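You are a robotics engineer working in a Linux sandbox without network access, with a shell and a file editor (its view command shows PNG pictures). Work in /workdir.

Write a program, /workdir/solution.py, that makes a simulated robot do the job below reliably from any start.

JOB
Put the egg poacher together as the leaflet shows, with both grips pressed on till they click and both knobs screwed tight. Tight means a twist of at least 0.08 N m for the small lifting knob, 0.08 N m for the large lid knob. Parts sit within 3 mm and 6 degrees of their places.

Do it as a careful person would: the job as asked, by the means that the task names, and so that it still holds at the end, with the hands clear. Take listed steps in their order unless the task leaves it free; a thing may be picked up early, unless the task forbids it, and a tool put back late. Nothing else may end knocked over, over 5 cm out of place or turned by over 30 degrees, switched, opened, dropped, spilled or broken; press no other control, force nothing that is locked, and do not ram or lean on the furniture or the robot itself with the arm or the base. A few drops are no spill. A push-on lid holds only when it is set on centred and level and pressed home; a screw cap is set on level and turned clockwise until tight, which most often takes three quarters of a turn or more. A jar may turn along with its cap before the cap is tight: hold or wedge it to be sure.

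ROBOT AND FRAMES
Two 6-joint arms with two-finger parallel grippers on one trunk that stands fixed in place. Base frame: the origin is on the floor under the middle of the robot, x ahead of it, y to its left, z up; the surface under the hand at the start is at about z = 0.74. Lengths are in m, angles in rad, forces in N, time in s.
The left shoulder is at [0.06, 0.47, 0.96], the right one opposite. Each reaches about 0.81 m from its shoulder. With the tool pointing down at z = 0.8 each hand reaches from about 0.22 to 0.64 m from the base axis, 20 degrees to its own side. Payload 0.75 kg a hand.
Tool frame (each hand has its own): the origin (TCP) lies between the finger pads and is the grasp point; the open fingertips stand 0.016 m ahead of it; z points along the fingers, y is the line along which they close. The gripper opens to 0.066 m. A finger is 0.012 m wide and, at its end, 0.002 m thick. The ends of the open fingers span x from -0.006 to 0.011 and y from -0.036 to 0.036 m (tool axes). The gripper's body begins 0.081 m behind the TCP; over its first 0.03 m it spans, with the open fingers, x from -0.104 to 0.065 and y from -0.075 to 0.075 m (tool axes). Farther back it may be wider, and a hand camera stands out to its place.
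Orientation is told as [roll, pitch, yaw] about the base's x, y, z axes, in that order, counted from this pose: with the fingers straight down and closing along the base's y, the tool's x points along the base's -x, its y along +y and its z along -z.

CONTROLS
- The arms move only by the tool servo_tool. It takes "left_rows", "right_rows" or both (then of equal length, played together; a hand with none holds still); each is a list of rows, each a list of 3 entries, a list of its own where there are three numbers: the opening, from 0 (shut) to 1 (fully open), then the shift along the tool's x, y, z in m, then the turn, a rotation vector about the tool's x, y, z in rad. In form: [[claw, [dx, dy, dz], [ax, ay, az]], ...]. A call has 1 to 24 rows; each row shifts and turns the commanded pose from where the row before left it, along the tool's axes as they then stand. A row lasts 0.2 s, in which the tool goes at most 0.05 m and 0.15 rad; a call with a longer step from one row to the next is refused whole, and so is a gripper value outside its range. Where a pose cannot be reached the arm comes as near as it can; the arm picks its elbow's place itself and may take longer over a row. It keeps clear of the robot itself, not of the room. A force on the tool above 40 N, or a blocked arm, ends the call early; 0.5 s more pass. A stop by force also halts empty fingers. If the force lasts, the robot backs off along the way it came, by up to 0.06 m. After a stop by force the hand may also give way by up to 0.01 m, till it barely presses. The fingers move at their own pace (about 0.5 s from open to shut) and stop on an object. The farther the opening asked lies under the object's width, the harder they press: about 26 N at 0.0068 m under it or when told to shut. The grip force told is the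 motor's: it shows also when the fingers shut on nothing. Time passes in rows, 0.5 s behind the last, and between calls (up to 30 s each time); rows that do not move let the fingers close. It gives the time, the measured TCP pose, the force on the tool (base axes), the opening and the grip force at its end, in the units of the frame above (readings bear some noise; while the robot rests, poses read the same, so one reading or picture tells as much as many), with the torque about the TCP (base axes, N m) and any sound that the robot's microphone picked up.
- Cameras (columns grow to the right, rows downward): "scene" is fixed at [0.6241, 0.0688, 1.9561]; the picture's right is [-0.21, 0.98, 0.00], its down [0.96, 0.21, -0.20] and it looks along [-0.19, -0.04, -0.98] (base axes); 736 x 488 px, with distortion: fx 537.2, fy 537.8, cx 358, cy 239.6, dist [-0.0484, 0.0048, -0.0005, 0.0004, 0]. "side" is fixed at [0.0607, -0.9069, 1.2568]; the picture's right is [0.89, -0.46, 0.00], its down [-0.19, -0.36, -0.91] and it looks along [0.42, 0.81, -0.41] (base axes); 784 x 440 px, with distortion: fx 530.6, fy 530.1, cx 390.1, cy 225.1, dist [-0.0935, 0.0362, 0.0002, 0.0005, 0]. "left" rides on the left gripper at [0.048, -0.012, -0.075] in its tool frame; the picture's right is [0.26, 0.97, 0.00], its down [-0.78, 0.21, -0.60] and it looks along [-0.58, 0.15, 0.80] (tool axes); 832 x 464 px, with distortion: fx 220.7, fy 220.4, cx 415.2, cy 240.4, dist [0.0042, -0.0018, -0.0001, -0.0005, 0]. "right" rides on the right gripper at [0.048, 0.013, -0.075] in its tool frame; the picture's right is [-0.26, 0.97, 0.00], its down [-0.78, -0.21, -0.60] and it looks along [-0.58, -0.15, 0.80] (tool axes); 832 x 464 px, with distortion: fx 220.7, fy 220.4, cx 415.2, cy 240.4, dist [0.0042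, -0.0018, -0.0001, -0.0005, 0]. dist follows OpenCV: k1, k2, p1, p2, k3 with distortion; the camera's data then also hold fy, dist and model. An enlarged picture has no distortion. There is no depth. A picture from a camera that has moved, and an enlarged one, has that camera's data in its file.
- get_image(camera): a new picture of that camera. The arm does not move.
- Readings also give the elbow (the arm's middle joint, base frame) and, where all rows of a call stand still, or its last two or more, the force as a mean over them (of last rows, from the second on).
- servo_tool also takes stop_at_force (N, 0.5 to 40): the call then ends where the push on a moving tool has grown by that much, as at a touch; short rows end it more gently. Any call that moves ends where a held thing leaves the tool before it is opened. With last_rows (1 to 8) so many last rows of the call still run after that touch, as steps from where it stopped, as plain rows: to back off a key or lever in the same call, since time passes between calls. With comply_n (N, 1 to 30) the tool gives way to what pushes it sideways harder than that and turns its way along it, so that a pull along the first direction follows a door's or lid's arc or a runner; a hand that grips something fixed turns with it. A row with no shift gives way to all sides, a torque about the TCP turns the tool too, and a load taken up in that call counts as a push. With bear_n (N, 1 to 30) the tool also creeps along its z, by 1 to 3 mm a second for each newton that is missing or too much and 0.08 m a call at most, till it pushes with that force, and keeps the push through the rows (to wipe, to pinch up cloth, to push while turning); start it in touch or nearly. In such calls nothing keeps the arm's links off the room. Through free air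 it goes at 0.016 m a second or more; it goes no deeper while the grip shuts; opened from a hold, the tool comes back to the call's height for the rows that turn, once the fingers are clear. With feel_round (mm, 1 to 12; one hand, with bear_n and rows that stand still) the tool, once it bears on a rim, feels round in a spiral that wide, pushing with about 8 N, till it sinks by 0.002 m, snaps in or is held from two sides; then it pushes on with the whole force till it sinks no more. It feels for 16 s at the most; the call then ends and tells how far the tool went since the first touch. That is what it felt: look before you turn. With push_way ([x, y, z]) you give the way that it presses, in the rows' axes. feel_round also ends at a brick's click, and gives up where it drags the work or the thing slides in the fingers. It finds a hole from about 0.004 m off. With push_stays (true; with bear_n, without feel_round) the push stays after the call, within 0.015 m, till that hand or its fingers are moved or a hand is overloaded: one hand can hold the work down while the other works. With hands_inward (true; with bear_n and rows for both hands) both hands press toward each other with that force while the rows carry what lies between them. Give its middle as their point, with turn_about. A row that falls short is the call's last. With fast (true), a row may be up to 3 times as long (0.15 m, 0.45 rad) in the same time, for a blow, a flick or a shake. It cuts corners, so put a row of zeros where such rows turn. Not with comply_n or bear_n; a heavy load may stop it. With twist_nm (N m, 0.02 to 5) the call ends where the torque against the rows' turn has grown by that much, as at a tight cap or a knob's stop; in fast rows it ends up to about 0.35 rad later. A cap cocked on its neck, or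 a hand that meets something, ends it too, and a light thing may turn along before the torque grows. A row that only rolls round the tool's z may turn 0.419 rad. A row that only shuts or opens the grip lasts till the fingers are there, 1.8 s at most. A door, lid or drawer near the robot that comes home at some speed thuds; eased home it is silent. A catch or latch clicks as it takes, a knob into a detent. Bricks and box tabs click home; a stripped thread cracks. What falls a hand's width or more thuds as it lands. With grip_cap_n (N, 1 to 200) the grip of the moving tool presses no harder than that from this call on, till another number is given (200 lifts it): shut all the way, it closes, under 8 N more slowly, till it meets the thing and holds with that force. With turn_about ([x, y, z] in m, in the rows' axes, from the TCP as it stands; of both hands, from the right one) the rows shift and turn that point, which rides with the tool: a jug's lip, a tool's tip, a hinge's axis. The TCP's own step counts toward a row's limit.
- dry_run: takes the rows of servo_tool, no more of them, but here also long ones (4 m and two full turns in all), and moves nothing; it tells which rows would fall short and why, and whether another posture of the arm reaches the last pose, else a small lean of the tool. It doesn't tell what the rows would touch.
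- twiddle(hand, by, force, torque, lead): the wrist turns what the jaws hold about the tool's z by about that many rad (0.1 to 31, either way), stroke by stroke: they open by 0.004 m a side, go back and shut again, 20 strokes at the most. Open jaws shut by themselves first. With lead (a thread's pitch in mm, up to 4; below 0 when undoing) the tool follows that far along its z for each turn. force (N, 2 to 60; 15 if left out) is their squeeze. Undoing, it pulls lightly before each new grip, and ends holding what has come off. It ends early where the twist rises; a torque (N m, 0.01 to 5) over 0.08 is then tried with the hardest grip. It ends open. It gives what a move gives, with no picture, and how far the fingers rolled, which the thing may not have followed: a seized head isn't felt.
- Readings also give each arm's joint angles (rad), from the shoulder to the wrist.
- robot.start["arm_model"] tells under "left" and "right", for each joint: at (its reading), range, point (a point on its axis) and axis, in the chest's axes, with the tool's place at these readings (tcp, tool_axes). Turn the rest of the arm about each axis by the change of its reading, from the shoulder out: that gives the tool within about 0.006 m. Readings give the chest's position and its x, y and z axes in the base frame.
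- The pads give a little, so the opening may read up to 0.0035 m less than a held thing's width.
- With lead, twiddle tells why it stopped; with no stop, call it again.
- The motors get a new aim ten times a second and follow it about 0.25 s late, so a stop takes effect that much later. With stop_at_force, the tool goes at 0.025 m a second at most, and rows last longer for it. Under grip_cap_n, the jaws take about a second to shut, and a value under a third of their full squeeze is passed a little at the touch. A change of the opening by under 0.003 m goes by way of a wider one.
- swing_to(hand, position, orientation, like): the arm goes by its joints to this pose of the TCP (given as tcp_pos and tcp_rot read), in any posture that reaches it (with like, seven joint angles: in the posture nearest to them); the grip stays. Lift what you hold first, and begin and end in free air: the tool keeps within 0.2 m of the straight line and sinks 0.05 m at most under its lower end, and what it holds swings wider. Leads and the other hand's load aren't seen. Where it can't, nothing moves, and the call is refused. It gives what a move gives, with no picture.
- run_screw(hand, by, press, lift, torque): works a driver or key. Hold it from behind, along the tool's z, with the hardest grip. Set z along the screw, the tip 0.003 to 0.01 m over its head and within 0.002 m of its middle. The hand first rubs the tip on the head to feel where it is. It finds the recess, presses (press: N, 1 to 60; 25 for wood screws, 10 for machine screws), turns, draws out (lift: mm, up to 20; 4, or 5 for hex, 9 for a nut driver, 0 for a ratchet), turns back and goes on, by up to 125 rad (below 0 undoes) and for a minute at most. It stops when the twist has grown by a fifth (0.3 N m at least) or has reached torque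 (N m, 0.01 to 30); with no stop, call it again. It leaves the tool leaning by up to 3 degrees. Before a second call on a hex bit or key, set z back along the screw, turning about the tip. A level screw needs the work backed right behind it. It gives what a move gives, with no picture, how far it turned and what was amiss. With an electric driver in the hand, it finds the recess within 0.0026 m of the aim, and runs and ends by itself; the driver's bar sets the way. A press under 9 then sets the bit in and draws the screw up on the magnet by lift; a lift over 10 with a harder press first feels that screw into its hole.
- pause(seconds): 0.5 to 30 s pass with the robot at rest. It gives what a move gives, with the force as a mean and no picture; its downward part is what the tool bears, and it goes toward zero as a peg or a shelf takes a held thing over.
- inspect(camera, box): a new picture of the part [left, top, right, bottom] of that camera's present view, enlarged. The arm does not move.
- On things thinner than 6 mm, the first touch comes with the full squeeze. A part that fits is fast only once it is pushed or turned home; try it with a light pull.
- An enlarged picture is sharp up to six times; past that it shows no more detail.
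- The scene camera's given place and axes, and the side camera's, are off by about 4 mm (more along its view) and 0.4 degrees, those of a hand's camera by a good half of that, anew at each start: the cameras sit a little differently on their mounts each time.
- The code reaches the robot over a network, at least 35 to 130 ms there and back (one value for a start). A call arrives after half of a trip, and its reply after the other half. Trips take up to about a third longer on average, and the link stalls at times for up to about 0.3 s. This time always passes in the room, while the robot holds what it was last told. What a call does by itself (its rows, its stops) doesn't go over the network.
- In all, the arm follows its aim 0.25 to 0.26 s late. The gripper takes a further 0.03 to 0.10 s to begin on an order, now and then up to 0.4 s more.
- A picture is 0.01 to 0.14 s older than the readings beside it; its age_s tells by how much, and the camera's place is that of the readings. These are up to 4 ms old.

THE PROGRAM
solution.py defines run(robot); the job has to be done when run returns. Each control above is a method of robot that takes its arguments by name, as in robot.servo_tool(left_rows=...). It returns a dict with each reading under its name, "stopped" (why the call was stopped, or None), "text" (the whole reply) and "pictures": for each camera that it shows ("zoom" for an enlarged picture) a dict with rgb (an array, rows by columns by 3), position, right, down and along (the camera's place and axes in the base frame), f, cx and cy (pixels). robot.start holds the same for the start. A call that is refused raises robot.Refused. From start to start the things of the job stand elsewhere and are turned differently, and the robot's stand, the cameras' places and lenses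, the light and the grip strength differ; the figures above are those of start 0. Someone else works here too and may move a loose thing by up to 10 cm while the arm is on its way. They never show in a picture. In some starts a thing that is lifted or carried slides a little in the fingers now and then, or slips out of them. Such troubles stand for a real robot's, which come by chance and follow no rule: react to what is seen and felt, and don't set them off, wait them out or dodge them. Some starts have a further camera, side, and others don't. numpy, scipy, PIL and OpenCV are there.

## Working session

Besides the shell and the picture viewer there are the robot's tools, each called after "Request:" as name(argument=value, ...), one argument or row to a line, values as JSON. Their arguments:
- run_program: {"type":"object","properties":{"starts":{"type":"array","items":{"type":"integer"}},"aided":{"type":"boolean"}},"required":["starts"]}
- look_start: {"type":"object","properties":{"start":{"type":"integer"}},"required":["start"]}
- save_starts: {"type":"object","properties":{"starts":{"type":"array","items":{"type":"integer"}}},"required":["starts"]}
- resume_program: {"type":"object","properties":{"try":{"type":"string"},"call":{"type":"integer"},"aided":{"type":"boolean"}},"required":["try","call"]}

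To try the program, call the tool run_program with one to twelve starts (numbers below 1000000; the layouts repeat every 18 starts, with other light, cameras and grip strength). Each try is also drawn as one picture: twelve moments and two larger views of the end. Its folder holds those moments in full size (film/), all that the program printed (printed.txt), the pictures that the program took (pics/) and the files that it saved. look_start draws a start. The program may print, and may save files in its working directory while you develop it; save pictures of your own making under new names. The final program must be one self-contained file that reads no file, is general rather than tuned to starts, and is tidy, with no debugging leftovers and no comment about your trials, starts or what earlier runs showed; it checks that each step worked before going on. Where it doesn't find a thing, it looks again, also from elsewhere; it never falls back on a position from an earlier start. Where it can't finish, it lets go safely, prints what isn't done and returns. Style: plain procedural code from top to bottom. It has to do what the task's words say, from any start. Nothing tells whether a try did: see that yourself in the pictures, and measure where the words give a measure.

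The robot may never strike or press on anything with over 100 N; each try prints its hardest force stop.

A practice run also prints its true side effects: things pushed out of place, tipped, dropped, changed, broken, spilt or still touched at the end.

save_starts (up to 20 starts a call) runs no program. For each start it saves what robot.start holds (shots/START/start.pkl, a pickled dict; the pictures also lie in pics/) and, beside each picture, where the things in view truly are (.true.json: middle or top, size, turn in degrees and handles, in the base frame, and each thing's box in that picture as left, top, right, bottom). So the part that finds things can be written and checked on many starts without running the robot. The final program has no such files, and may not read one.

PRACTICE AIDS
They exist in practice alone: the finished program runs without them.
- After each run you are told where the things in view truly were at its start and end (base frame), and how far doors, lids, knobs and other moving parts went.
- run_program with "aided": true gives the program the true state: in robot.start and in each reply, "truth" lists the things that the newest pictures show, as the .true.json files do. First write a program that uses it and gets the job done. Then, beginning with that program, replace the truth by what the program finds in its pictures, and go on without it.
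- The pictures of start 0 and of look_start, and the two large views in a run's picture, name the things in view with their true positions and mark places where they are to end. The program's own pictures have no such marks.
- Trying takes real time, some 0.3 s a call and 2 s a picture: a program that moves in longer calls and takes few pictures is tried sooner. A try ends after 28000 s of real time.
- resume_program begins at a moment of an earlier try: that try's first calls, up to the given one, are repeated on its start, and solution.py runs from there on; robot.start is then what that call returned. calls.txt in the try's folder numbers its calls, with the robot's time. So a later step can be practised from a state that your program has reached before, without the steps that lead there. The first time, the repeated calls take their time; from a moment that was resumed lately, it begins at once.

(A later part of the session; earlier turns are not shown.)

```bash
cd /workdir && cat src/f_motion.py src/g_plan.py
```

```text
# ---------------------------------------------------------------- moving

STIFFNESS = np.array([43.0, 265.0, 227.0, 40.0, 37.0, 10.4])
FULL_REACH = 0.59
ROW_SHIFT, ROW_TURN = 0.049, 0.148
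TRAVEL_Z = 0.925
ROOM_WIDTH = 0.6

drive = {}


def start_drive(robot):
    """Keeps for each hand its aim and opening, which way its joints last turned and how they hang off their aim."""
    drive.update(robot=robot, heard="", lenses={camera: make_shot(camera, robot.start["pictures"][camera])
                                                for camera in ("scene", *HANDS)})
    for hand in HANDS:
        drive[hand] = {"aim": read_pose(robot.start, hand), "opening": FULL_OPENING, "way": np.zeros(6),
                       "hang": np.zeros(6), "touching": False}


def tool_pose(place, yaw=0.0, lean=(0.0, 0.0)):
    return frame(place, turn([*lean, 0]) @ turn_z(yaw) @ TOOL_DOWN)


def tool_numbers(hand, pose):
    """Place, yaw and lean of a tool pose; the yaw is counted so that the wrist never passes its stop."""
    axis = np.cross(UP, -pose[:3, 2])
    lean = unit(axis) * np.arctan2(length(axis), -pose[2, 2])
    joints = solve_arm(hand, pose)
    near = joints[0] - joints[5] - joints[3] * np.cos(joints[4])
    return np.r_[pose[:3, 3], near + wrapped(heading(turn(-lean) @ pose[:3, :3] @ TOOL_DOWN) - near), lean[:2]]


def straight_path(hand, start, end, step):
    a, b = tool_numbers(hand, start), tool_numbers(hand, end)
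    count = int(max(length((b - a)[:3]) / step, length((b - a)[3:]) / 0.13)) + 1
    return [tool_pose(c[:3], c[3], c[4:]) for c in np.linspace(a, b, count + 1)[1:]]


def within_reach(hand, pose):
    wrist = wrist_offset(hand, pose)
    excess = length(wrist[:2]) - np.sqrt(FULL_REACH ** 2 - wrist[2] ** 2)
    return shifted(pose, -max(excess, 0) * unit(wrist * [1, 1, 0]))


def play(hand, aims, opening=None, **options):
    """Sets the opening, if one is given, and then sends the hand's aim through these poses."""
    state, still = drive[hand], [[0.0] * 3, [0.0] * 3]
    rows = [] if opening is None else [still]
    state["opening"] = state["opening"] if opening is None else min(opening, FULL_OPENING)
    for aim in aims:
        change = gap(state["aim"], aim)
        count = int(max(length(change[:3]) / ROW_SHIFT, length(change[3:]) / ROW_TURN)) + 1
        for _ in range(count):
            rows.append((change.reshape(2, 3) / count @ state["aim"][:3, :3]).tolist())
            state["aim"] = nudged(state["aim"], change / count)
    rows = [[float(state["opening"] / FULL_OPENING), *row] for row in rows + [still]]
    for first in range(0, len(rows), 24):
        reply = drive["robot"].servo_tool(**options, **{hand + "_rows": rows[first:first + 24]})
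        take_reading(reply)
        drive["heard"] += "".join(line for line in reply["text"].splitlines() if "heard" in line)
        if reply["stopped"]:
            state.update(aim=read_pose(reply, hand), way=np.zeros(6), touching=True)
            if "torque grew" not in reply["stopped"]:
                raise Mishap(reply["stopped"])
            break
    return reply


def joint_lags(hand, joints):
    """How far each joint trails its aim under the arm's weight, and how much farther by friction while it turns."""
    load = abs(joint_loads(hand, joints)[1])
    return np.array([0, -1.7, 0.9, 0, -0.5, 0]) * load * DEG, np.array([0.2, 0.1 + 0.72 * load, 0.28, 0.06, 0.04, 0.1]) * DEG


def follow(hand, track, push=None, **options):
    """Leads the joints along a track, aiming past it by what weight, friction and a downward push (N) take up."""
    state, joints, aims = drive[hand], belief["joints"][hand], []
    if not state["touching"]:
        sag, friction = joint_lags(hand, joints)
        state["hang"] = wrapped(solve_arm(hand, state["aim"]) - joints) - sag - friction * state["way"]
    for before, after in zip([joints] + track, track):
        state["way"] = np.clip(state["way"] + (after - before) / (0.04 * DEG), -1, 1)
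        sag, friction = joint_lags(hand, after)
        give = arm_jacobian(hand, after)[2] * (push or 0) / STIFFNESS
        aims.append(arm_chain(hand, after + state["hang"] + sag + friction * state["way"] - give)[2])
    state["touching"] = push is not None
    return play(hand, aims, **options)


def joint_change(hand, goal, point):
    """How to turn the joints to reach the goal, best at this point of the world.

    The three big joints stick, so the wrist does the work wherever they would have to turn back only a little.
    """
    joints = belief["joints"][hand]
    change = joints_for(hand, goal) - joints
    stuck = (change * drive[hand]["way"] <= 0) & (np.abs(change) < [0.2 * DEG, 0.12 * DEG, 0.8 * DEG, 0, 0, 0])
    slope = np.diag([1, 1, 0.7, 0.04, 0.04, 0.04]) @ lever(point - goal[:3, 3]) @ arm_jacobian(hand, joints + change)
    change[~stuck] += np.linalg.lstsq(np.r_[slope[:, ~stuck], 0.02 * np.eye(6)[:, ~stuck]],
                                      np.r_[slope[:, stuck] @ change[stuck], np.zeros(6)], rcond=None)[0]
    return change * ~stuck


def go(hand, goal, step=0.03, point=None, **options):
    joints = belief["joints"][hand]
    end = joints + joint_change(hand, goal, goal[:3, 3] if point is None else point)
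    path = straight_path(hand, arm_chain(hand, joints)[2], arm_chain(hand, end)[2], step)
    return follow(hand, [solve_arm(hand, pose) for pose in path], **options)


def settle(hand, goal, tolerance, point=None):
    """Goes to the goal and corrects until the point, which rides with the hand, is within the tolerance."""
    point = goal[:3, 3] if point is None else point
    for _ in range(6):
        miss, change = carry(pose_of(hand) @ inverse(goal), point) - point, gap(pose_of(hand), goal)
        if length(miss * [1, 1, 0.7]) < tolerance and length(change[3:]) < 1.5 * DEG or push_felt(hand) > 12:
            break
        go(hand, goal if length(miss) > 4 * MM else nudged(pose_of(hand), 0.7 * change), 0.012, point)


def off_walls(pose):
    if "board" not in known():
        return pose
    sides = carry(pose, hand_solids(FULL_OPENING)["corners"])[..., 1] - place_of("board")[1]
    return shifted(pose, [0, min(ROOM_WIDTH - sides.max(), 0) + max(-ROOM_WIDTH - sides.min(), 0), 0])


def travel(hand, goal, height=TRAVEL_Z, **options):
    """Rises till the tool is at this height, crosses over and comes down to the goal."""
    start, goal = pose_of(hand), within_reach(hand, goal)
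    first, second = (within_reach(hand, shifted(pose, max(height - pose[2, 3], 0) * UP)) for pose in (start, goal))
    rise, cross, sink = (straight_path(hand, a, b, 0.035) if length(gap(a, b)) > 0.1 * MM else []
                         for a, b in ((start, first), (first, second), (second, goal)))
    return follow(hand, [joints_for(hand, pose) for pose in [*rise, *map(off_walls, cross), *sink]], **options)


def park(hand, place=(0.2, 0.3, 1.02)):
    place = np.array(place) * [1, SIDE[hand], 1]
    x, y, _ = place - SHOULDER[hand]
    if length(place_of(hand) - place) > 0.03:
        travel(hand, tool_pose(place, np.arctan2(y, x)), 0.96)


def grip_width(hand):
    return belief["reading"][hand + "_grip_width"]


def push_felt(hand):
    return belief["reading"][hand + "_force"][2]


def look(camera):
    return make_shot(camera, drive["robot"].get_image(camera=camera)["pictures"][camera])


def look_closely(camera, point, radius):
    """An enlarged picture of what is within the radius around a point."""
    lens = drive["lenses"][camera]
    middle = carry(inverse(pose_of(lens["camera"])), point)
    size = np.clip(2 * radius * lens["focal"][1] / max(middle[2], MM) / lens["size"][1], 1 / 6, 0.9) * lens["size"]
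    corner = np.clip(project(lens, middle) - size / 2, 0, lens["size"] - size)
    reply = drive["robot"].inspect(camera=camera, box=[int(edge) for edge in (*corner, *(corner + size))])
    return make_shot(camera, reply["pictures"]["zoom"])


def close_up(camera, name, pose):
    form = SHAPES[KIND[name]]
    return look_closely(camera, carry(pose, form["middle"]), form["radius"] + 0.015)


# ---------------------------------------------------------------- choosing a hand and a hold

FINGERTIP = np.array([3.4, 0, 15.5]) * MM
EASY, USABLE = 4, 40
LID_DOME = lathe([(115, 21), (90, 33), (60, 42), (30, 47), (10, 48)])

# How each kind of part is held when it stands upright, lies on its side (its x up) or is upside down:
# the x and z of the fingers' ends in its frame and its width there (mm), and the yaws that the hand may have.
ROUND, ACROSS, ALONG = range(0, 360, 15), (-90, 90), (0, 180)
HOLDS = {"plate": [(0, 5, 19.6, ROUND)],
         "lid": [(0, 50.5, 21.6, ROUND)],
         "grip": [(0, 6, 26, ACROSS), (-3, 11, 22, ACROSS), (0, 16, 26, ACROSS)],
         "cup": [(31, 34, 3.7, ACROSS), (31, 34, 3.7, ACROSS), (0, 25, 57.5, ALONG)],
         "small knob": [(0, 12, 26, ROUND), (-6, 16, 26, ALONG), (0, 21, 26, ALONG)],
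         "large knob": [(0, 12.5, 40, ROUND), (-6, 17, 40, ALONG), (0, 23, 40, ALONG)]}

# The tilts (degrees) from which a part that is let go comes to rest in each of these three ways.
RESTS = {"plate": [(0,)], "lid": [(0,)], "grip": [(0, 40), (90, 122), (180,)], "cup": [(0, 45, -45), (), (164,)],
         "small knob": [(0, 15), (90, -90), (180,)], "large knob": [(0, 15), (90, -90), (180,)]}

CELL = 3 * MM
MAP_CORNER, MAP_SIZE = np.array([0.0, -0.75]), np.array([330, 500])


def surface_points(lathes, blocks, spacing=5 * MM):
    points = []
    for part in lathes:
        for radius, height in part["points"]:
            angles = np.linspace(0, 2 * np.pi, int(2 * np.pi * radius / spacing) + 2)
            points.append(part["at"] + np.c_[radius * np.cos(angles), radius * np.sin(angles), height + 0 * angles])
    for part in blocks:
        corners = part["corners"] + 0.8 * part["rounding"] * BLOCK_SIGNS
        points += [np.linspace(corners[a], corners[b], int(length(corners[a] - corners[b]) / spacing) + 2)
                   for a, b, _, _ in BLOCK_EDGES]
    return np.concatenate(points)


SURFACES = {kind: surface_points([*form["lathes"]] + [LID_DOME] * (kind == "lid"), form["blocks"])
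            for kind, form in SHAPES.items()}


def sheet_points(corners, spacing):
    """Points all over a face with four corners, given row by row."""
    a, b, c, d = np.asarray(corners, float)
    across, down = (int(max(length(q - p), length(s - r)) / spacing) + 2 for p, q, r, s in ((a, b, c, d), (a, c, b, d)))
    return np.linspace(np.linspace(a, b, across), np.linspace(c, d, across), down).reshape(-1, 3)


@functools.lru_cache
def skin(kind):
    """Points all over a part, dense enough to fill the cells of the relief."""
    form, spacing, points = SHAPES[kind], 0.7 * CELL, []
    for part in [*form["lathes"]] + [LID_DOME] * (kind == "lid"):
        profile = [point for a, b in zip(part["points"], part["points"][1:])
                   for point in np.linspace(a, b, int(length(b - a) / spacing) + 2)]
        points.append(surface_points([dict(part, points=profile)], [], spacing))
        for hole in part["holes"]:
            points[-1] = points[-1][length(points[-1][:, :2] - np.array(hole) * MM) > HOLE_RADIUS * MM]
    for part in form["blocks"]:
        points += [sheet_points((part["corners"] + part["rounding"] * BLOCK_SIGNS)[face], spacing) for face in BLOCK_FACES]
    return np.concatenate(points)


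def standing(*skipped):
    """The known things that no hand holds, but for the skipped ones and what they carry."""
    apart = [*skipped] + [rider for name in (*HANDS, *skipped) for rider in riders(name)]
    return [name for name in known() if name not in apart]


def cells(points):
    index = np.clip(np.rint((points[..., :2] - MAP_CORNER) / CELL), 0, MAP_SIZE - 1).astype(int)
    return index[..., 0], index[..., 1]


def relief(names, widening):
    """A map of the height of the table with these things on it, their edges moved out (or in) by so many cells."""
    heights = np.full(MAP_SIZE, TABLE_Z)
    for name in names:
        points = carry(pose_of(name), skin(KIND[name]))
        np.maximum.at(heights, cells(points), BOARD_Z if name == "board" else points[:, 2])
    brush = cv2.getStructuringElement(cv2.MORPH_ELLIPSE, 2 * (2 * abs(widening) + 1,))
    return (cv2.dilate if widening > 0 else cv2.erode)(heights, brush)


def obstacles(*skipped):
    """Points on the parts, the robot's stand, the leaflet and what may stand beside the table; and the relief."""
    x, y, _ = place_of("board")
    room = [grid((0.08, 0.18), (-0.6, 0.6), 0.835),
            np.r_[grid([x + 0.19], (y - 0.3, y + 0.3), TABLE_Z), grid([x + 0.29], (y - 0.3, y + 0.3), 0.99)]]
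    room += [np.r_[grid((0.1, 0.75), [wall], TABLE_Z), grid((0.1, 0.75), [wall], 1.04)]
             for wall in (y - ROOM_WIDTH, y + ROOM_WIDTH)]
    points = [sheet_points(corners, 0.018) for corners in room]
    points += [carry(pose_of(name), SURFACES[KIND[name]]) for name in standing(*skipped)]
    return np.concatenate(points), relief(standing(*skipped), -2)


def clearance(pose, width, around):
    """How far the fingers, and how far the rest of a hand at this pose, stay from the obstacles around."""
    points, solids = carry(inverse(pose), around[0]), hand_solids(width)
    points = points[np.abs(points + 0.1 * UP).max(1) < 0.13]
    corners = carry(pose, solids["corners"])
    room = np.minimum((solids["normals"] @ points.T - solids["offsets"][..., None]).max(1).min(1, initial=1),
                      np.min(corners[..., 2] - around[1][cells(corners)], 1))
    return room[solids["tracked"]].min(), room[~solids["tracked"]].min()


def strain(hand, pose):
    """How awkward a pose is for the arm: 0 is easy, and 1 is as far as it should go."""
    joints, wrist = solve_arm(hand, pose) - belief["value"][hand][:6], wrist_offset(hand, pose)
    stop = np.minimum(joints - JOINT_LOW, JOINT_HIGH - joints).min()
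    return max(0, (length(wrist) - 0.53) / 0.055, 1.3 - stop / (30 * DEG), 1.6 - joints[4] / (20 * DEG),
               (0.22 - length(wrist[:2])) / 0.1, abs(joints[3]) / (40 * DEG) - 1.5)


def backed(pose, distance):
    """The tool's pose drawn back as nearly straight up as its fingers allow."""
    return shifted(pose, distance * unit(UP - pose[2, 1] * pose[:3, 1]))


def pose_cost(hand, pose, width, around, hover):
    """How bad it is to come down to this pose from the hover height; below 1 is good."""
    if pose[2, 2] > -0.3 or length(wrist_offset(hand, pose)) > FULL_REACH:
        return np.inf
    worst = max(strain(hand, pose), strain(hand, backed(pose, hover)) - 0.15)
    if worst > 1.15:
        return np.inf
    tips, body = clearance(pose, width, around)
    tight = max(0, 1.3 - tips / (3 * MM), 1.3 - body / (14 * MM))
    return worst ** 2 + tight ** 2 + 60 * max(worst - 1, tight - 1, 0)


def posture(name):
    """0 if the part stands upright, 1 if it lies on its side, 2 if it is upside down."""
    quarters = tilt(pose_of(name)) / (np.pi / 2)
    return 0 if name in LARGE else 2 * round(quarters / 2) if name in CUPS else round(quarters)


def width_of(name):
    holder = belief["holder"][name]
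    return drive[holder]["load width"] if holder in HANDS else HOLDS[KIND[name]][posture(name)][2] * MM


def hold_pose(kind, yaw, pitch, quarters=0):
    """The tool's pose in the frame of a part that it holds; with a positive pitch it leans to its camera's side."""
    (x, z, _, _), upright = HOLDS[kind][quarters], turn([0, quarters * np.pi / 2, 0])
    axes = upright @ turn_z(yaw) @ TOOL_DOWN @ turn([0, -pitch, 0])
    return frame(([x, 0, z] + 5 * abs(np.sin(pitch)) * upright[:, 2]) * MM - axes @ FINGERTIP, axes)


def hold_choices(name):
    """Each hand and hold in which the part can be moved now, with what that hold costs by itself."""
    if belief["holder"][name] in HANDS:
        return [(belief["holder"][name], inverse(belief["value"][name]), 0)]
    kind, quarters = KIND[name], posture(name)
    return [(hand, hold_pose(kind, yaw * DEG, pitch * DEG, quarters), (pitch / 60) ** 2)
            for hand in HANDS for yaw in HOLDS[kind][quarters][3] for pitch in range(-30, 60, 5)]


def hold_costs(name, holds, poses, spare):
    """The cost of each hold (columns) with the part at each pose (rows) and the fingers opened by spare."""
    around, width, costs = obstacles(name), width_of(name) + spare, {}

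    def cost(hand, pose):
        key = (hand, *np.round(pose[:3].ravel(), 3))
        if key not in costs:
            costs[key] = pose_cost(hand, pose, width, around, 0.04)
        return costs[key]

    return np.array([[cost(hand, pose @ hold) + own for hand, hold, own in holds] for pose in poses])


def usable_holds(name):
    """The holds in which the part can be taken from where it is, with what that costs."""
    holds = hold_choices(name)
    if belief["holder"][name] in HANDS:
        return holds
    costs = hold_costs(name, holds, [pose_of(name)], 8 * MM)[0]
    return [(hand, hold, cost) for (hand, hold, _), cost in zip(holds, costs) if cost < USABLE]


def plan_move(name, goals, biases=0):
    """The best way to bring a part to one of several poses: its cost, the hand, the hold and that pose's index."""
    holds = usable_holds(name)
    if not holds:
        return np.inf, None, None, None
    costs = hold_costs(name, holds, goals, 4 * MM)
    index, choice = np.unravel_index(np.argmin(costs + np.reshape(biases, (-1, 1))), costs.shape)
    return costs[index, choice], *holds[choice][:2], index


def free_spots(name):
    """Places on the board with room for the part, the roomiest first."""
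    free = np.uint8(relief(standing(name), 1) < BOARD_Z + MM)
    spots, chosen = carry(pose_of("board"), grid(np.linspace(-0.11, 0.07, 7), np.linspace(-0.38, 0.38, 27))), []
    rooms = cv2.distanceTransform(free, cv2.DIST_L2, 5)[cells(spots)] * CELL - SHAPES[KIND[name]]["radius"]
    for index in np.argsort(-rooms):
        if not chosen or rooms[index] > 5 * MM and length(spots[index] - spots[chosen]).min() > 0.07:
            chosen.append(index)
    return [(*spots[index, :2], BOARD_Z) for index in chosen[:8]]


def rest_poses(name, tilts):
    """Poses with these tilts in which the part can be let go just over the board."""
    rests = [frame(axes=turn([0, -tip * DEG, 0])) for tip in tilts]
    for rest in rests:
        rest[2, 3] = 2 * MM * (tilt(rest) > 0) - carry(rest, SURFACES[KIND[name]])[:, 2].min()
    return [frame(spot, turn_z(yaw * DEG)) @ rest for spot in free_spots(name) for yaw in range(0, 360, 30)
            for rest in rests]


def plan_rest(name, seats=()):
    """The best way to put a part on the board: more upright than now, or else where it can be taken on to a seat.

    Returns its cost, the hand, the hold and the pose in which to let go.
    """
    rests, onward = RESTS[KIND[name]], 0
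    if posture(name):
        seats = rest_poses(name, sum(rests[:posture(name)], ()))
        cost, hand, hold, index = plan_move(name, seats, [2 * tilt(seat) for seat in seats])
        if cost < 3 * EASY:
            return cost, hand, hold, seats[index]
    held = belief["holder"][name] in HANDS
    goals = rest_poses(name, sum(rests, ()) if held else rests[posture(name)][:1])
    if seats and not held:
        holds = hold_choices(name)
        costs = hold_costs(name, holds, seats, 4 * MM).min(0)
        holds = [(*holds[index][:2], costs[index]) for index in np.argsort(costs)[:12]]
        onward = hold_costs(name, holds, goals, 8 * MM).min(1).clip(max=USABLE)
    cost, hand, hold, index = plan_move(name, goals, onward + np.array([4 * tilt(goal) for goal in goals]))
    return cost, hand, hold, goals[index or 0]


def plan_view(name, way):
    """The best hand and tool pose for a look at a part from this direction, and the cost."""
    around, marks, plans = obstacles(), carry(pose_of(name), SURFACES[KIND[name]][::7]), []
    for hand, yaw, lean in itertools.product(HANDS, np.radians(range(0, 360, 20)), (0, 0.5)):
        mount = belief["value"][hand + " camera"]
        axes = turn_z(yaw) @ TOOL_DOWN @ turn([0, -lean, 0])
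        pose = frame(marks.mean(0) + 0.19 * unit(way) - axes @ mount[:3, 3], axes)
        seen = carry(inverse(pose @ mount), marks)
        unseen = np.any(np.abs(seen[:, :2]) > seen[:, 2:] * [1.3, 0.85], 1) | shape_hides(
            fingers(FULL_OPENING), mount[:3, 3], carry(inverse(pose), marks), 3 * MM)
        plans.append((pose_cost(hand, pose, FULL_OPENING, around, 0) + 8 * unseen.mean()
                      + 0.1 * length(solve_arm(hand, pose) - belief["joints"][hand]), hand, pose))
    return min(plans, key=lambda plan: plan[0])


def plan_strokes(name):
    """The longest stroke that turns a mounted knob: the hand, its pitch, and its yaw at the start and at the end."""
    around, width, centre, plans = obstacles(name), width_of(name) + 14 * MM, frame(place_of(name)), []
    for hand, pitch in itertools.product(HANDS, np.radians(range(15, 60, 5))):
        toward = place_of(name) - SHOULDER[hand]
        yaws = np.arctan2(toward[1], toward[0]) + np.radians(range(75, -76, -5))
        free = [pose_cost(hand, centre @ hold_pose(name, yaw, pitch), width, around, 0) < 1.1 for yaw in yaws]
        for good, group in itertools.groupby(zip(free, yaws), lambda pair: pair[0]):
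            span = [yaw for _, yaw in group]
            plans += [(span[0] - span[-1] - 0.9 * pitch, hand, pitch, span[0], span[-1])] * int(good and len(span) > 6)
    if not plans:
        raise Mishap(f"no hand can turn the {name}")
    return max(plans)[1:]
```

```bash
cd /workdir && cat src/h_find.py src/i_hands.py
```

```text
# ---------------------------------------------------------------- finding the parts

GOOD_FIT = 0.88
YAWS = {"board": np.arange(-6, 6.1, 0.5), "pan": range(-90, 90, 2), "plate": range(-30, 30, 2), "lid": range(1),
        "grip": range(-90, 90, 5), "cup": range(0, 360, 5), "small knob": range(1), "large knob": range(1)}

# The tilts (degrees) in which a part that has fallen over looks different from above.
FALLEN = {"grip": [90], "cup": [164], "small knob": [90], "large knob": [90]}

# Where the left hand stands for each new look (the right one opposite), and the cameras that look.
LOOKOUTS = [((0.1, 0.2, 1.08), ["scene"]), ((0.28, 0.42, 1.08), ["scene", *HANDS]), ((0.42, 0.2, 1.02), HANDS)]


def placings(shot, kind, poses, span, step, taken=()):
    """Slides a part's outline over the picture around each pose; returns where each fits best, the best first."""
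    form, camera, found = SHAPES[kind], pose_of(shot["camera"]), []
    shifts = grid(*2 * [np.arange(-span, span + step / 2, step)])
    distance = np.median([length(pose[:3, 3] - camera[:3, 3]) for pose in poses])
    reach = max(0.6 * step * shot["focal"][0] / distance, 1)
    maps = near_edge_maps(shot, reach)
    for pose in poses:
        view = inverse(camera) @ pose
        eye, middle = inverse(view)[:3, 3], carry(view, form["middle"])
        lines = shape_lines(form, eye, min(form["radius"] / 7, 0.017))
        shown = ~shape_hides(form, eye, lines[0] + 0.4 * MM * lines[2])
        points, ways, outs, outline = (part[shown] for part in lines)
        pixels, along, out = (project(shot, carry(view, points + MM * way)) for way in (0, ways, outs))
        normals = unit((along - pixels)[:, ::-1] * [1, -1])
        normals *= np.sign(np.sum(normals * (out - pixels), 1))[:, None]
        moves = project(shot, middle + shifts @ camera[:3, :3]) - project(shot, middle)
        scores = np.sum(line_scores(shot, maps, pixels + moves[:, None], normals, form["tint"], outline, reach) - 0.2, 1)
        for place in taken:
            scores[length((pose[:3, 3] + shifts - along_sight(shot, place, pose[2, 3]))[:, :2]) < 0.7 * form["radius"]] = 0
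        found.append((scores.max(), shifted(pose, shifts[scores.argmax()])))
    return [pose for _, pose in sorted(found, key=lambda pair: -pair[0])]


def along_sight(shot, place, height):
    """The point at this height that lies in line with the place, seen from the camera."""
    ray = place - place_of(shot["camera"])
    return place + ray * (height - place[2]) / ray[2]


def turned_about_middle(kind, pose, vector):
    middle = frame(SHAPES[kind]["middle"])
    return nudged(pose @ middle, np.r_[0, 0, 0, vector]) @ inverse(middle)


def spun(kind, pose, skip):
    """The pose turned about the part's middle in all ways that make it look different."""
    axis, yaws = (pose[:3, 2], YAWS[kind]) if tilt(pose) < TIPPED else (UP, range(0, 360, 5))
    return [turned_about_middle(kind, pose, yaw * DEG * axis) for yaw in yaws[::skip]]


def candidates(overview, name, taken):
    """Poses where a part may be, the likeliest first."""
    kind, size, found = KIND[name], SHAPES[KIND[name]]["radius"], []
    skip = {"board": 1, "pan": 45, "plate": 8, "grip": 4}.get(kind, 99)
    tiles = grid(np.arange(0.27, 0.8, 0.12), np.arange(-0.6, 0.61, 0.12), TABLE_Z if kind == "board" else BOARD_Z)
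    poses = [pose for tile in tiles if abs(tile[1]) < 0.66 - size for pose in spun(kind, frame(tile), skip)]
    for pose in placings(overview, kind, poses, 0.06, 5 * MM, taken):
        if len(found) < 5 and all(length(pose[:3, 3] - other[:3, 3]) > 0.03 for other in found):
            found.append(pose)
    if name in belief["lost"]:
        x, y, _ = belief["lost"][name][:3, 3]
        poses = [pose for z in (0.01, 0.035, 0.06) for lean in grid(*2 * [(-0.22, 0, 0.22)])
                 for pose in spun(kind, frame([x, y, BOARD_Z + z], turn(lean)), skip // 2)]
        found.insert(0, placings(overview, kind, poses, 0.09, 4 * MM, [] if name in LARGE else taken)[0])
    return found


def footing(shot, name, pose):
    """The pose moved along the line of sight until the part rests on what is under it, and how uneven that is."""
    heights, points = relief(standing(name), -1), SURFACES[KIND[name]] @ pose[:3, :3].T
    for height in np.arange(TABLE_Z + 0.15, TABLE_Z - MM / 2, -MM) - points[:, 2].min():
        place = along_sight(shot, pose[:3, 3], height)
        if np.any(points[:, 2] + height < heights[cells(points + place)] + MM / 2):
            break
    foot = place + points[points[:, 2] < points[:, 2].min() + 5 * MM + 0.2 * SHAPES[KIND[name]]["radius"]]
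    floors = np.append(heights[cells(foot + 4 * MM * unit(foot - foot.mean(0)))], foot[:, 2].min())
    return frame(place, pose[:3, :3]), min(np.ptp(floors), 0.045)


def lean_spread(name, step):
    return DEG + min(0.5 * step / SHAPES[KIND[name]]["radius"], 14 * DEG)


def believe_seen(camera, name, pose, lean, depth):
    """Believes in a part where a camera shows it, but for its lean and its distance from that camera."""
    seen, slack = inverse(pose_of(camera)) @ pose, max(1.5 * MM, SHAPES[KIND[name]]["radius"] / 100)
    believe(name, seen, np.zeros(6), camera)
    belief["cov"][SLOT[name], SLOT[name]][:3, :3] += np.outer(*2 * [depth * unit(seen[:3, 3])])
    hand_over(name, None, [slack, slack, slack, 0, 0, 0])
    turns = lever(-pose[:3, :3] @ SHAPES[KIND[name]]["middle"])[:, 3:] * [lean, lean, 3 * DEG]
    belief["cov"][SLOT[name], SLOT[name]] += turns @ turns.T


def match(shot, name, guess):
    """Tries the ways in which a part may lie near the guess; returns the best fit and its pose."""
    kind, before, best = KIND[name], snapshot(), (0, guess)
    for tip in [0] + FALLEN.get(kind, []):
        pose = turned_about_middle(kind, level(guess), -tip * DEG * level(guess)[:3, 1]) if tip else guess
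        for skip, span, stride in ((3, 15 * MM, 2.5 * MM), (1, 1.2 * MM, 0.6 * MM)):
            rested, step = footing(shot, name, pose)
            pose = placings(shot, kind, spun(kind, pose if name in LARGE else rested, skip), span, stride)[0]
            believe_seen(shot["camera"], name, pose, lean_spread(name, step), 0.012)
            fit, pose = try_fit(shot, name)
            recall(before)
        if fit > best[0] + 0.04 * (kind != "grip"):
            best = fit, pose
        if fit > GOOD_FIT + 0.1 * (kind == "grip"):
            break
    return best


def find(camera, overview, name, best=0.6):
    """Looks closely at the likely places of a part, and believes in the one that fits best, if one fits."""
    size, found = SHAPES[KIND[name]]["radius"], None
    taken = [place_of(other) for other in known() if other != name
             and (KIND[other] == KIND[name] or {name, other} <= {*LARGE} or {name, other} <= {*FASTENED})
             and other not in riders(name)]
    for guess in candidates(overview, name, taken):
        fit, pose = match(overview if name == "board" else close_up(camera, name, guess), name, guess)
        dbg("  cand", name, "%.2f" % fit, np.round(pose[:3, 3] / MM), round(tilt(pose) / DEG))
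        if fit > best and (name in LARGE or all(length(pose[:3, 3] - place) > size / 2 for place in taken)):
            best, found = fit, pose
        if best > (GOOD_FIT if name in belief["lost"] else 0.78):
            break
    if found is not None:
        if name in known(LARGE):
            period = {"pan": np.pi, "plate": np.pi / 3, "lid": DEG}[name]
            found = found @ frame(axes=turn_z(period * round((heading(pose_of(name)) - heading(found)) / period)))
        rested, step = footing(overview, name, found)
        flat, flat_step = footing(overview, name, level(found))
        believe_seen(overview["camera"], name, rested, lean_spread(name, step), 0.1)
        if flat_step < MM and tilt(found) < 4 * DEG:
            filter_update(locate(name)[1][2:5], gap(rested, flat)[2:5], [0.3 * MM, 0.1 * DEG, 0.1 * DEG])
        else:
            filter_update(locate(name)[1][2:3], np.zeros(1), [MM + step / 3])
    dbg("find", name, "%.2f" % best, None if found is None else (np.round(place_of(name) / MM), round(heading(found) / DEG), round(tilt(found) / DEG), round(step / MM)))


def survey(*needed):
    """Finds, with the arms out of the way, the parts that are missing or not where they were last seen."""
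    for place, cameras in LOOKOUTS:
        for hand in HANDS:
            park(hand, place)
        for camera in cameras:
            overview, loose = look(camera), [name for name in known(THINGS[1:]) if not belief["holder"][name]]
            for name in THINGS:
                if name not in known() and (name == "board" or "board" in known()):
                    find(camera, overview, name)
            for name in loose if camera == "scene" else []:
                doubt(name, LOOSE)
                fit = try_fit(close_up(camera, name, pose_of(name)), name)[0]
                if fit < 0.72:
                    find(camera, overview, name, max(fit + 0.1, 0.7))
        if len(known(needed)) == len(needed):
            return
    raise Mishap("cannot see the " + ", ".join(name for name in needed if name not in known()))


def slot_faces(shot, name):
    """For each long face of a grip that a picture shows well: its outward normal, and how clearly a slot is in it.

    The face looks different just inside and just outside each end of a slot.
    """
    pose, middle, faces = pose_of(name), SHAPES["grip"]["middle"], []
    view = inverse(pose_of(shot["camera"])) @ pose
    for out in np.array([(13, 0, 0), (-13, 0, 0), (0, 0, 11), (0, 0, -11)]) * MM:
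        across = np.linspace(-6, 6, 25)[:, None] * MM * np.cross(unit(out), [0, 1, 0])
        pixels = project(shot, carry(view, middle + out + across + grid([0], (-0.025, -0.017, 0.017, 0.025))[:, None]))
        if unit(out) @ unit((inverse(view)[:3, 3] - middle - out) * [1, 0, 1]) > 0.3 and inside(shot, pixels).all():
            light = np.log(sample(cv2.blur(shot["image"][..., 0], (3, 3)), pixels) + 8)
            darker = light[[0, 3]] - light[[1, 2]]
            faces.append((pose[:3, :3] @ unit(out), np.min(darker.max(1) - np.median(darker, 1))))
    return faces


# ---------------------------------------------------------------- taking parts and putting them down

# How each kind of part is lowered onto its seat, and any part onto the board: the heights (mm) at which it is lined
# up, the one at which it strikes if it is off, the one that it has to reach, and the pushes (N) that take it there.
DESCENTS = {"grip": ((19, 15.5), 13, 0, (5, 9, 13, 17)), "cup": ((30, 15, 7), 7, 1, (0,)),
            "plate": ((27, 20), 15, 0, (3,)), "lid": ((20, 11), 7, 0, (3,)), "board": ((18, 10), 10, 0, (0,)),
            "small knob": ((16, 12), 9.5, 5.5, (4,)), "large knob": ((16, 12), 9.5, 5.5, (4,))}

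# Where a part is tried, one spot after the other, around the place where its seat is believed to be.
PECKS = [0.45 * MM * np.sqrt(max(count - 1, 0)) * turn_z(2.4 * count)[:, 0] for count in range(18)]


def nearby(point):
    return [name for name in known(THINGS[1:]) if length((place_of(name) - point)[:2]) < 0.28]


def glance(hand, *names, closely=False):
    """Fits all that is near to pictures from the hand, and from above if a large part is named; returns the views."""
    views, near = [], nearby(place_of(hand))
    for name in [name for name in names if name in LARGE][:1]:
        views.append(observe(close_up("scene", name, pose_of(name)), near))
    views.append(observe(look(hand), near + [hand]))
    if closely:
        views.append(observe(look_closely(hand, carry(pose_of(hand), FINGERTIP) - 0.012 * UP, 0.045), near + [hand]))
    return views


def expect(views, *names):
    for name in known(names):
        if fit_of(name, *views, unseen=1) < 0.42:
            raise Mishap(f"the {name} is not where it should be")


def examine(hand, name):
    """Looks at a part that is to be taken, allowing that a cup's tab or a knob's foot may point another way."""
    kind = KIND[name]
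    doubt(name, LOOSE)
    views = glance(hand, name)
    if name in CUPS + KNOBS and fit_of(name, *views) > 0.3:
        shot = close_up(hand, name, pose_of(name))
        fit, before = try_fit(shot, name)[0], snapshot()
        if name in CUPS:
            other = placings(shot, kind, spun(kind, pose_of(name), 1), 0, 1.5 * MM)[0]
        else:
            other = turned_about_middle(kind, pose_of(name), np.pi * pose_of(name)[:3, 0])
        change = inverse(pose_of(name)) @ other
        belief["value"][name] = belief["value"][name] @ change
        doubt(name, LOOSE)
        better = try_fit(shot, name)[0] if length(turn_vector(change[:3, :3])) > 6 * DEG else 0
        dbg("  other", name, "%.2f %.2f" % (fit, better), np.round(turn_vector(change[:3, :3]) / DEG))
        if better < fit + (0.04 if name in CUPS else 0.1):
            recall(before)
        views = [observe(shot, [name])]
    if fit_of(name, *views) < POOR_FIT:
        forget(name)
        raise Mishap(f"the {name} is not where it was")


def held_by(hand):
    return [name for name in known() if belief["holder"][name] == hand]


def holds(hand, name):
    return -3.6 * MM < grip_width(hand) - width_of(name) < 2 * MM and grip_width(hand) > 1.5 * MM


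def take(hand, name, hold):
    """Picks the part up in this hold and lifts it a little."""
    planned = pose_of(name)
    park(OTHER[hand])
    travel(hand, backed(planned @ hold, 0.06), opening=opening_at(name, planned @ hold))
    for height in (0.024, 0.02):
        examine(hand, name)
        change = gap(planned, pose_of(name))
        if length(change[:3]) > 0.015 or length(change[3:]) > 15 * DEG:
            raise Mishap(f"the {name} lies otherwise than planned")
        settle(hand, backed(pose_of(name) @ hold, height), 5 * MM)
    settle(hand, pose_of(name) @ hold, 1.3 * MM)
    drive[hand]["load width"] = width_of(name)
    hand_over(name, hand, HANDLED)
    play(hand, [], opening=0)
    if holds(hand, name):
        go(hand, shifted(pose_of(hand), 0.02 * UP), 0.01)
    if not holds(hand, name):
        raise Mishap(f"the fingers missed the {name}")
    check_load(hand, name)


def check_load(hand, name, base=None, closely=False):
    """Sees how the part sits in the fingers now, and where its base is."""
    doubt(name, SLIDING)
    expect(glance(hand, name, base, closely=closely), name, base)


def opening_at(name, pose):
    """An opening that frees the part and keeps the fingers off its neighbours."""
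    around = obstacles(name)
    roomy = [spare for spare in (16 * MM, 11 * MM) if clearance(pose, width_of(name) + spare, around)[0] > 1.9 * MM]
    return width_of(name) + max(roomy, default=7 * MM)


def withdraw(hand):
    go(hand, within_reach(hand, backed(pose_of(hand), 0.045)), 0.012)


def jostled(base):
    """Allows for the base, and what it stands on, having been pushed a little."""
    while base:
        doubt(base, LOOSE)
        base = belief["holder"][base]


def convey(hand, name, goal):
    """Carries a part to the goal, no higher than it takes to clear what stands on the way."""
    heights, corners = relief(standing(name), 6), hand_solids(width_of(name))["corners"]
    points = np.concatenate([sheet_points(solid[face], 0.02) for solid in corners for face in BLOCK_FACES]
                            + [carry(belief["value"][name], skin(KIND[name])[::5])])
    path = [pose_of(hand), *map(off_walls, straight_path(hand, pose_of(hand), goal, 0.02))]
    levels = [pose[2, 3] + max(0, 0.018 + np.max(heights[cells(swept)] - swept[:, 2]))
              for pose in path for swept in [carry(pose, points)]]
    levels = np.minimum(np.maximum.accumulate(levels), np.maximum.accumulate(levels[::-1])[::-1])
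    stops = [within_reach(hand, shifted(pose, (levels[max(index - 1, 0):index + 2].max() - pose[2, 3]) * UP))
             for index, pose in enumerate(path)]
    follow(hand, [joints_for(hand, pose) for a, b in zip([path[0], *stops], [*stops, goal])
                  for pose in straight_path(hand, a, b, 0.025)])


def lower(hand, name, base, seat):
    """Brings a held part onto a seat on its base, or with no base to a pose in the world.

    Where it strikes instead of going in, it is lifted, looked at and tried again a little to the side.
    """
    heights, mouth, depth, pushes = DESCENTS[KIND[name] if base else "board"]

    def place(height, shift=0):
        return shifted((level(pose_of(base)) if base else frame()) @ seat, height * MM * UP + shift)

    def tool(height, shift=0):
        return place(height, shift) @ inverse(belief["value"][name])

    def height_now():
        return (place_of(name)[2] - place(0)[2, 3]) / MM

    convey(hand, name, tool(heights[0] + 15))
    check_load(hand, name, base)
    drive["heard"] = ""
    for shift in PECKS:
        go(hand, tool(heights[0]), 0.008)
        check_load(hand, name, base, closely=name in FASTENED)
        for height in heights[1:]:
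            settle(hand, tool(height, shift), 1.2 * MM if base else 3 * MM, place(height, shift)[:3, 3])
        rep("lined", hand, name, place(0))
        for height in (mouth - 3, mouth - 4.5):
            if height_now() > mouth - 1.8 and push_felt(hand) < 7:
                go(hand, tool(height, shift), 0.002, place(height, shift)[:3, 3], push=0)
                rep("enter", hand, name, place(0))
        jostled(base)
        if height_now() > mouth - 1.8 and base:
            continue
        for push in pushes:
            if "snap" not in drive["heard"] and push_felt(hand) < 18:
                go(hand, tool(depth, shift), 0.003, place(depth, shift)[:3, 3], push=push)
                rep("push%d" % push, hand, name, place(0))
        if "snap" in drive["heard"] or not base:
            return
        check_load(hand, name, base, closely=name in FASTENED)
        rep("seated", hand, name, place(0))
        if name not in GRIPS and height_now() < depth + 2.2:
            return
    raise Mishap(f"the {name} does not go in")


def deliver(hand, name, hold, base, seat):
    if name not in held_by(hand):
        take(hand, name, hold)
    dbg("inhand", gap(inverse(hold), belief["value"][name]) / UN, grip_width(hand))
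    lower(hand, name, base, seat)
    jostled(base)
    opening = opening_at(name, pose_of(hand))
    hand_over(name, base, HANDLED)
    if "snap" in drive["heard"] and name in GRIPS:
        believe(name, seat, np.repeat([0.15 * MM, 0.2 * DEG], 3), base)
    if not base:
        forget(name)
    play(hand, [], opening=opening)
    withdraw(hand)


def put_on_board(name, seats=()):
    cost, hand, hold, goal = plan_rest(name, seats)
    dbg("REST", name, hand, "cost %.1f" % cost, goal[:3, 3] / MM, round(tilt(pose_of(name)) / DEG), round(tilt(goal) / DEG))
    if cost > USABLE:
        raise Mishap(f"no hand can move the {name}")
    deliver(hand, name, hold, None, goal)
    survey(name)


def recover():
    """Frees the hands that hold nothing and finds all parts anew."""
    for hand in HANDS:
        for name in held_by(hand):
            if not holds(hand, name):
                forget(name)
        if not held_by(hand) and drive[hand]["opening"] == 0:
            play(hand, [], opening=grip_width(hand) + 0.01)
        if not held_by(hand) and place_of(hand)[2] < TRAVEL_Z:
            withdraw(hand)
    survey()
```

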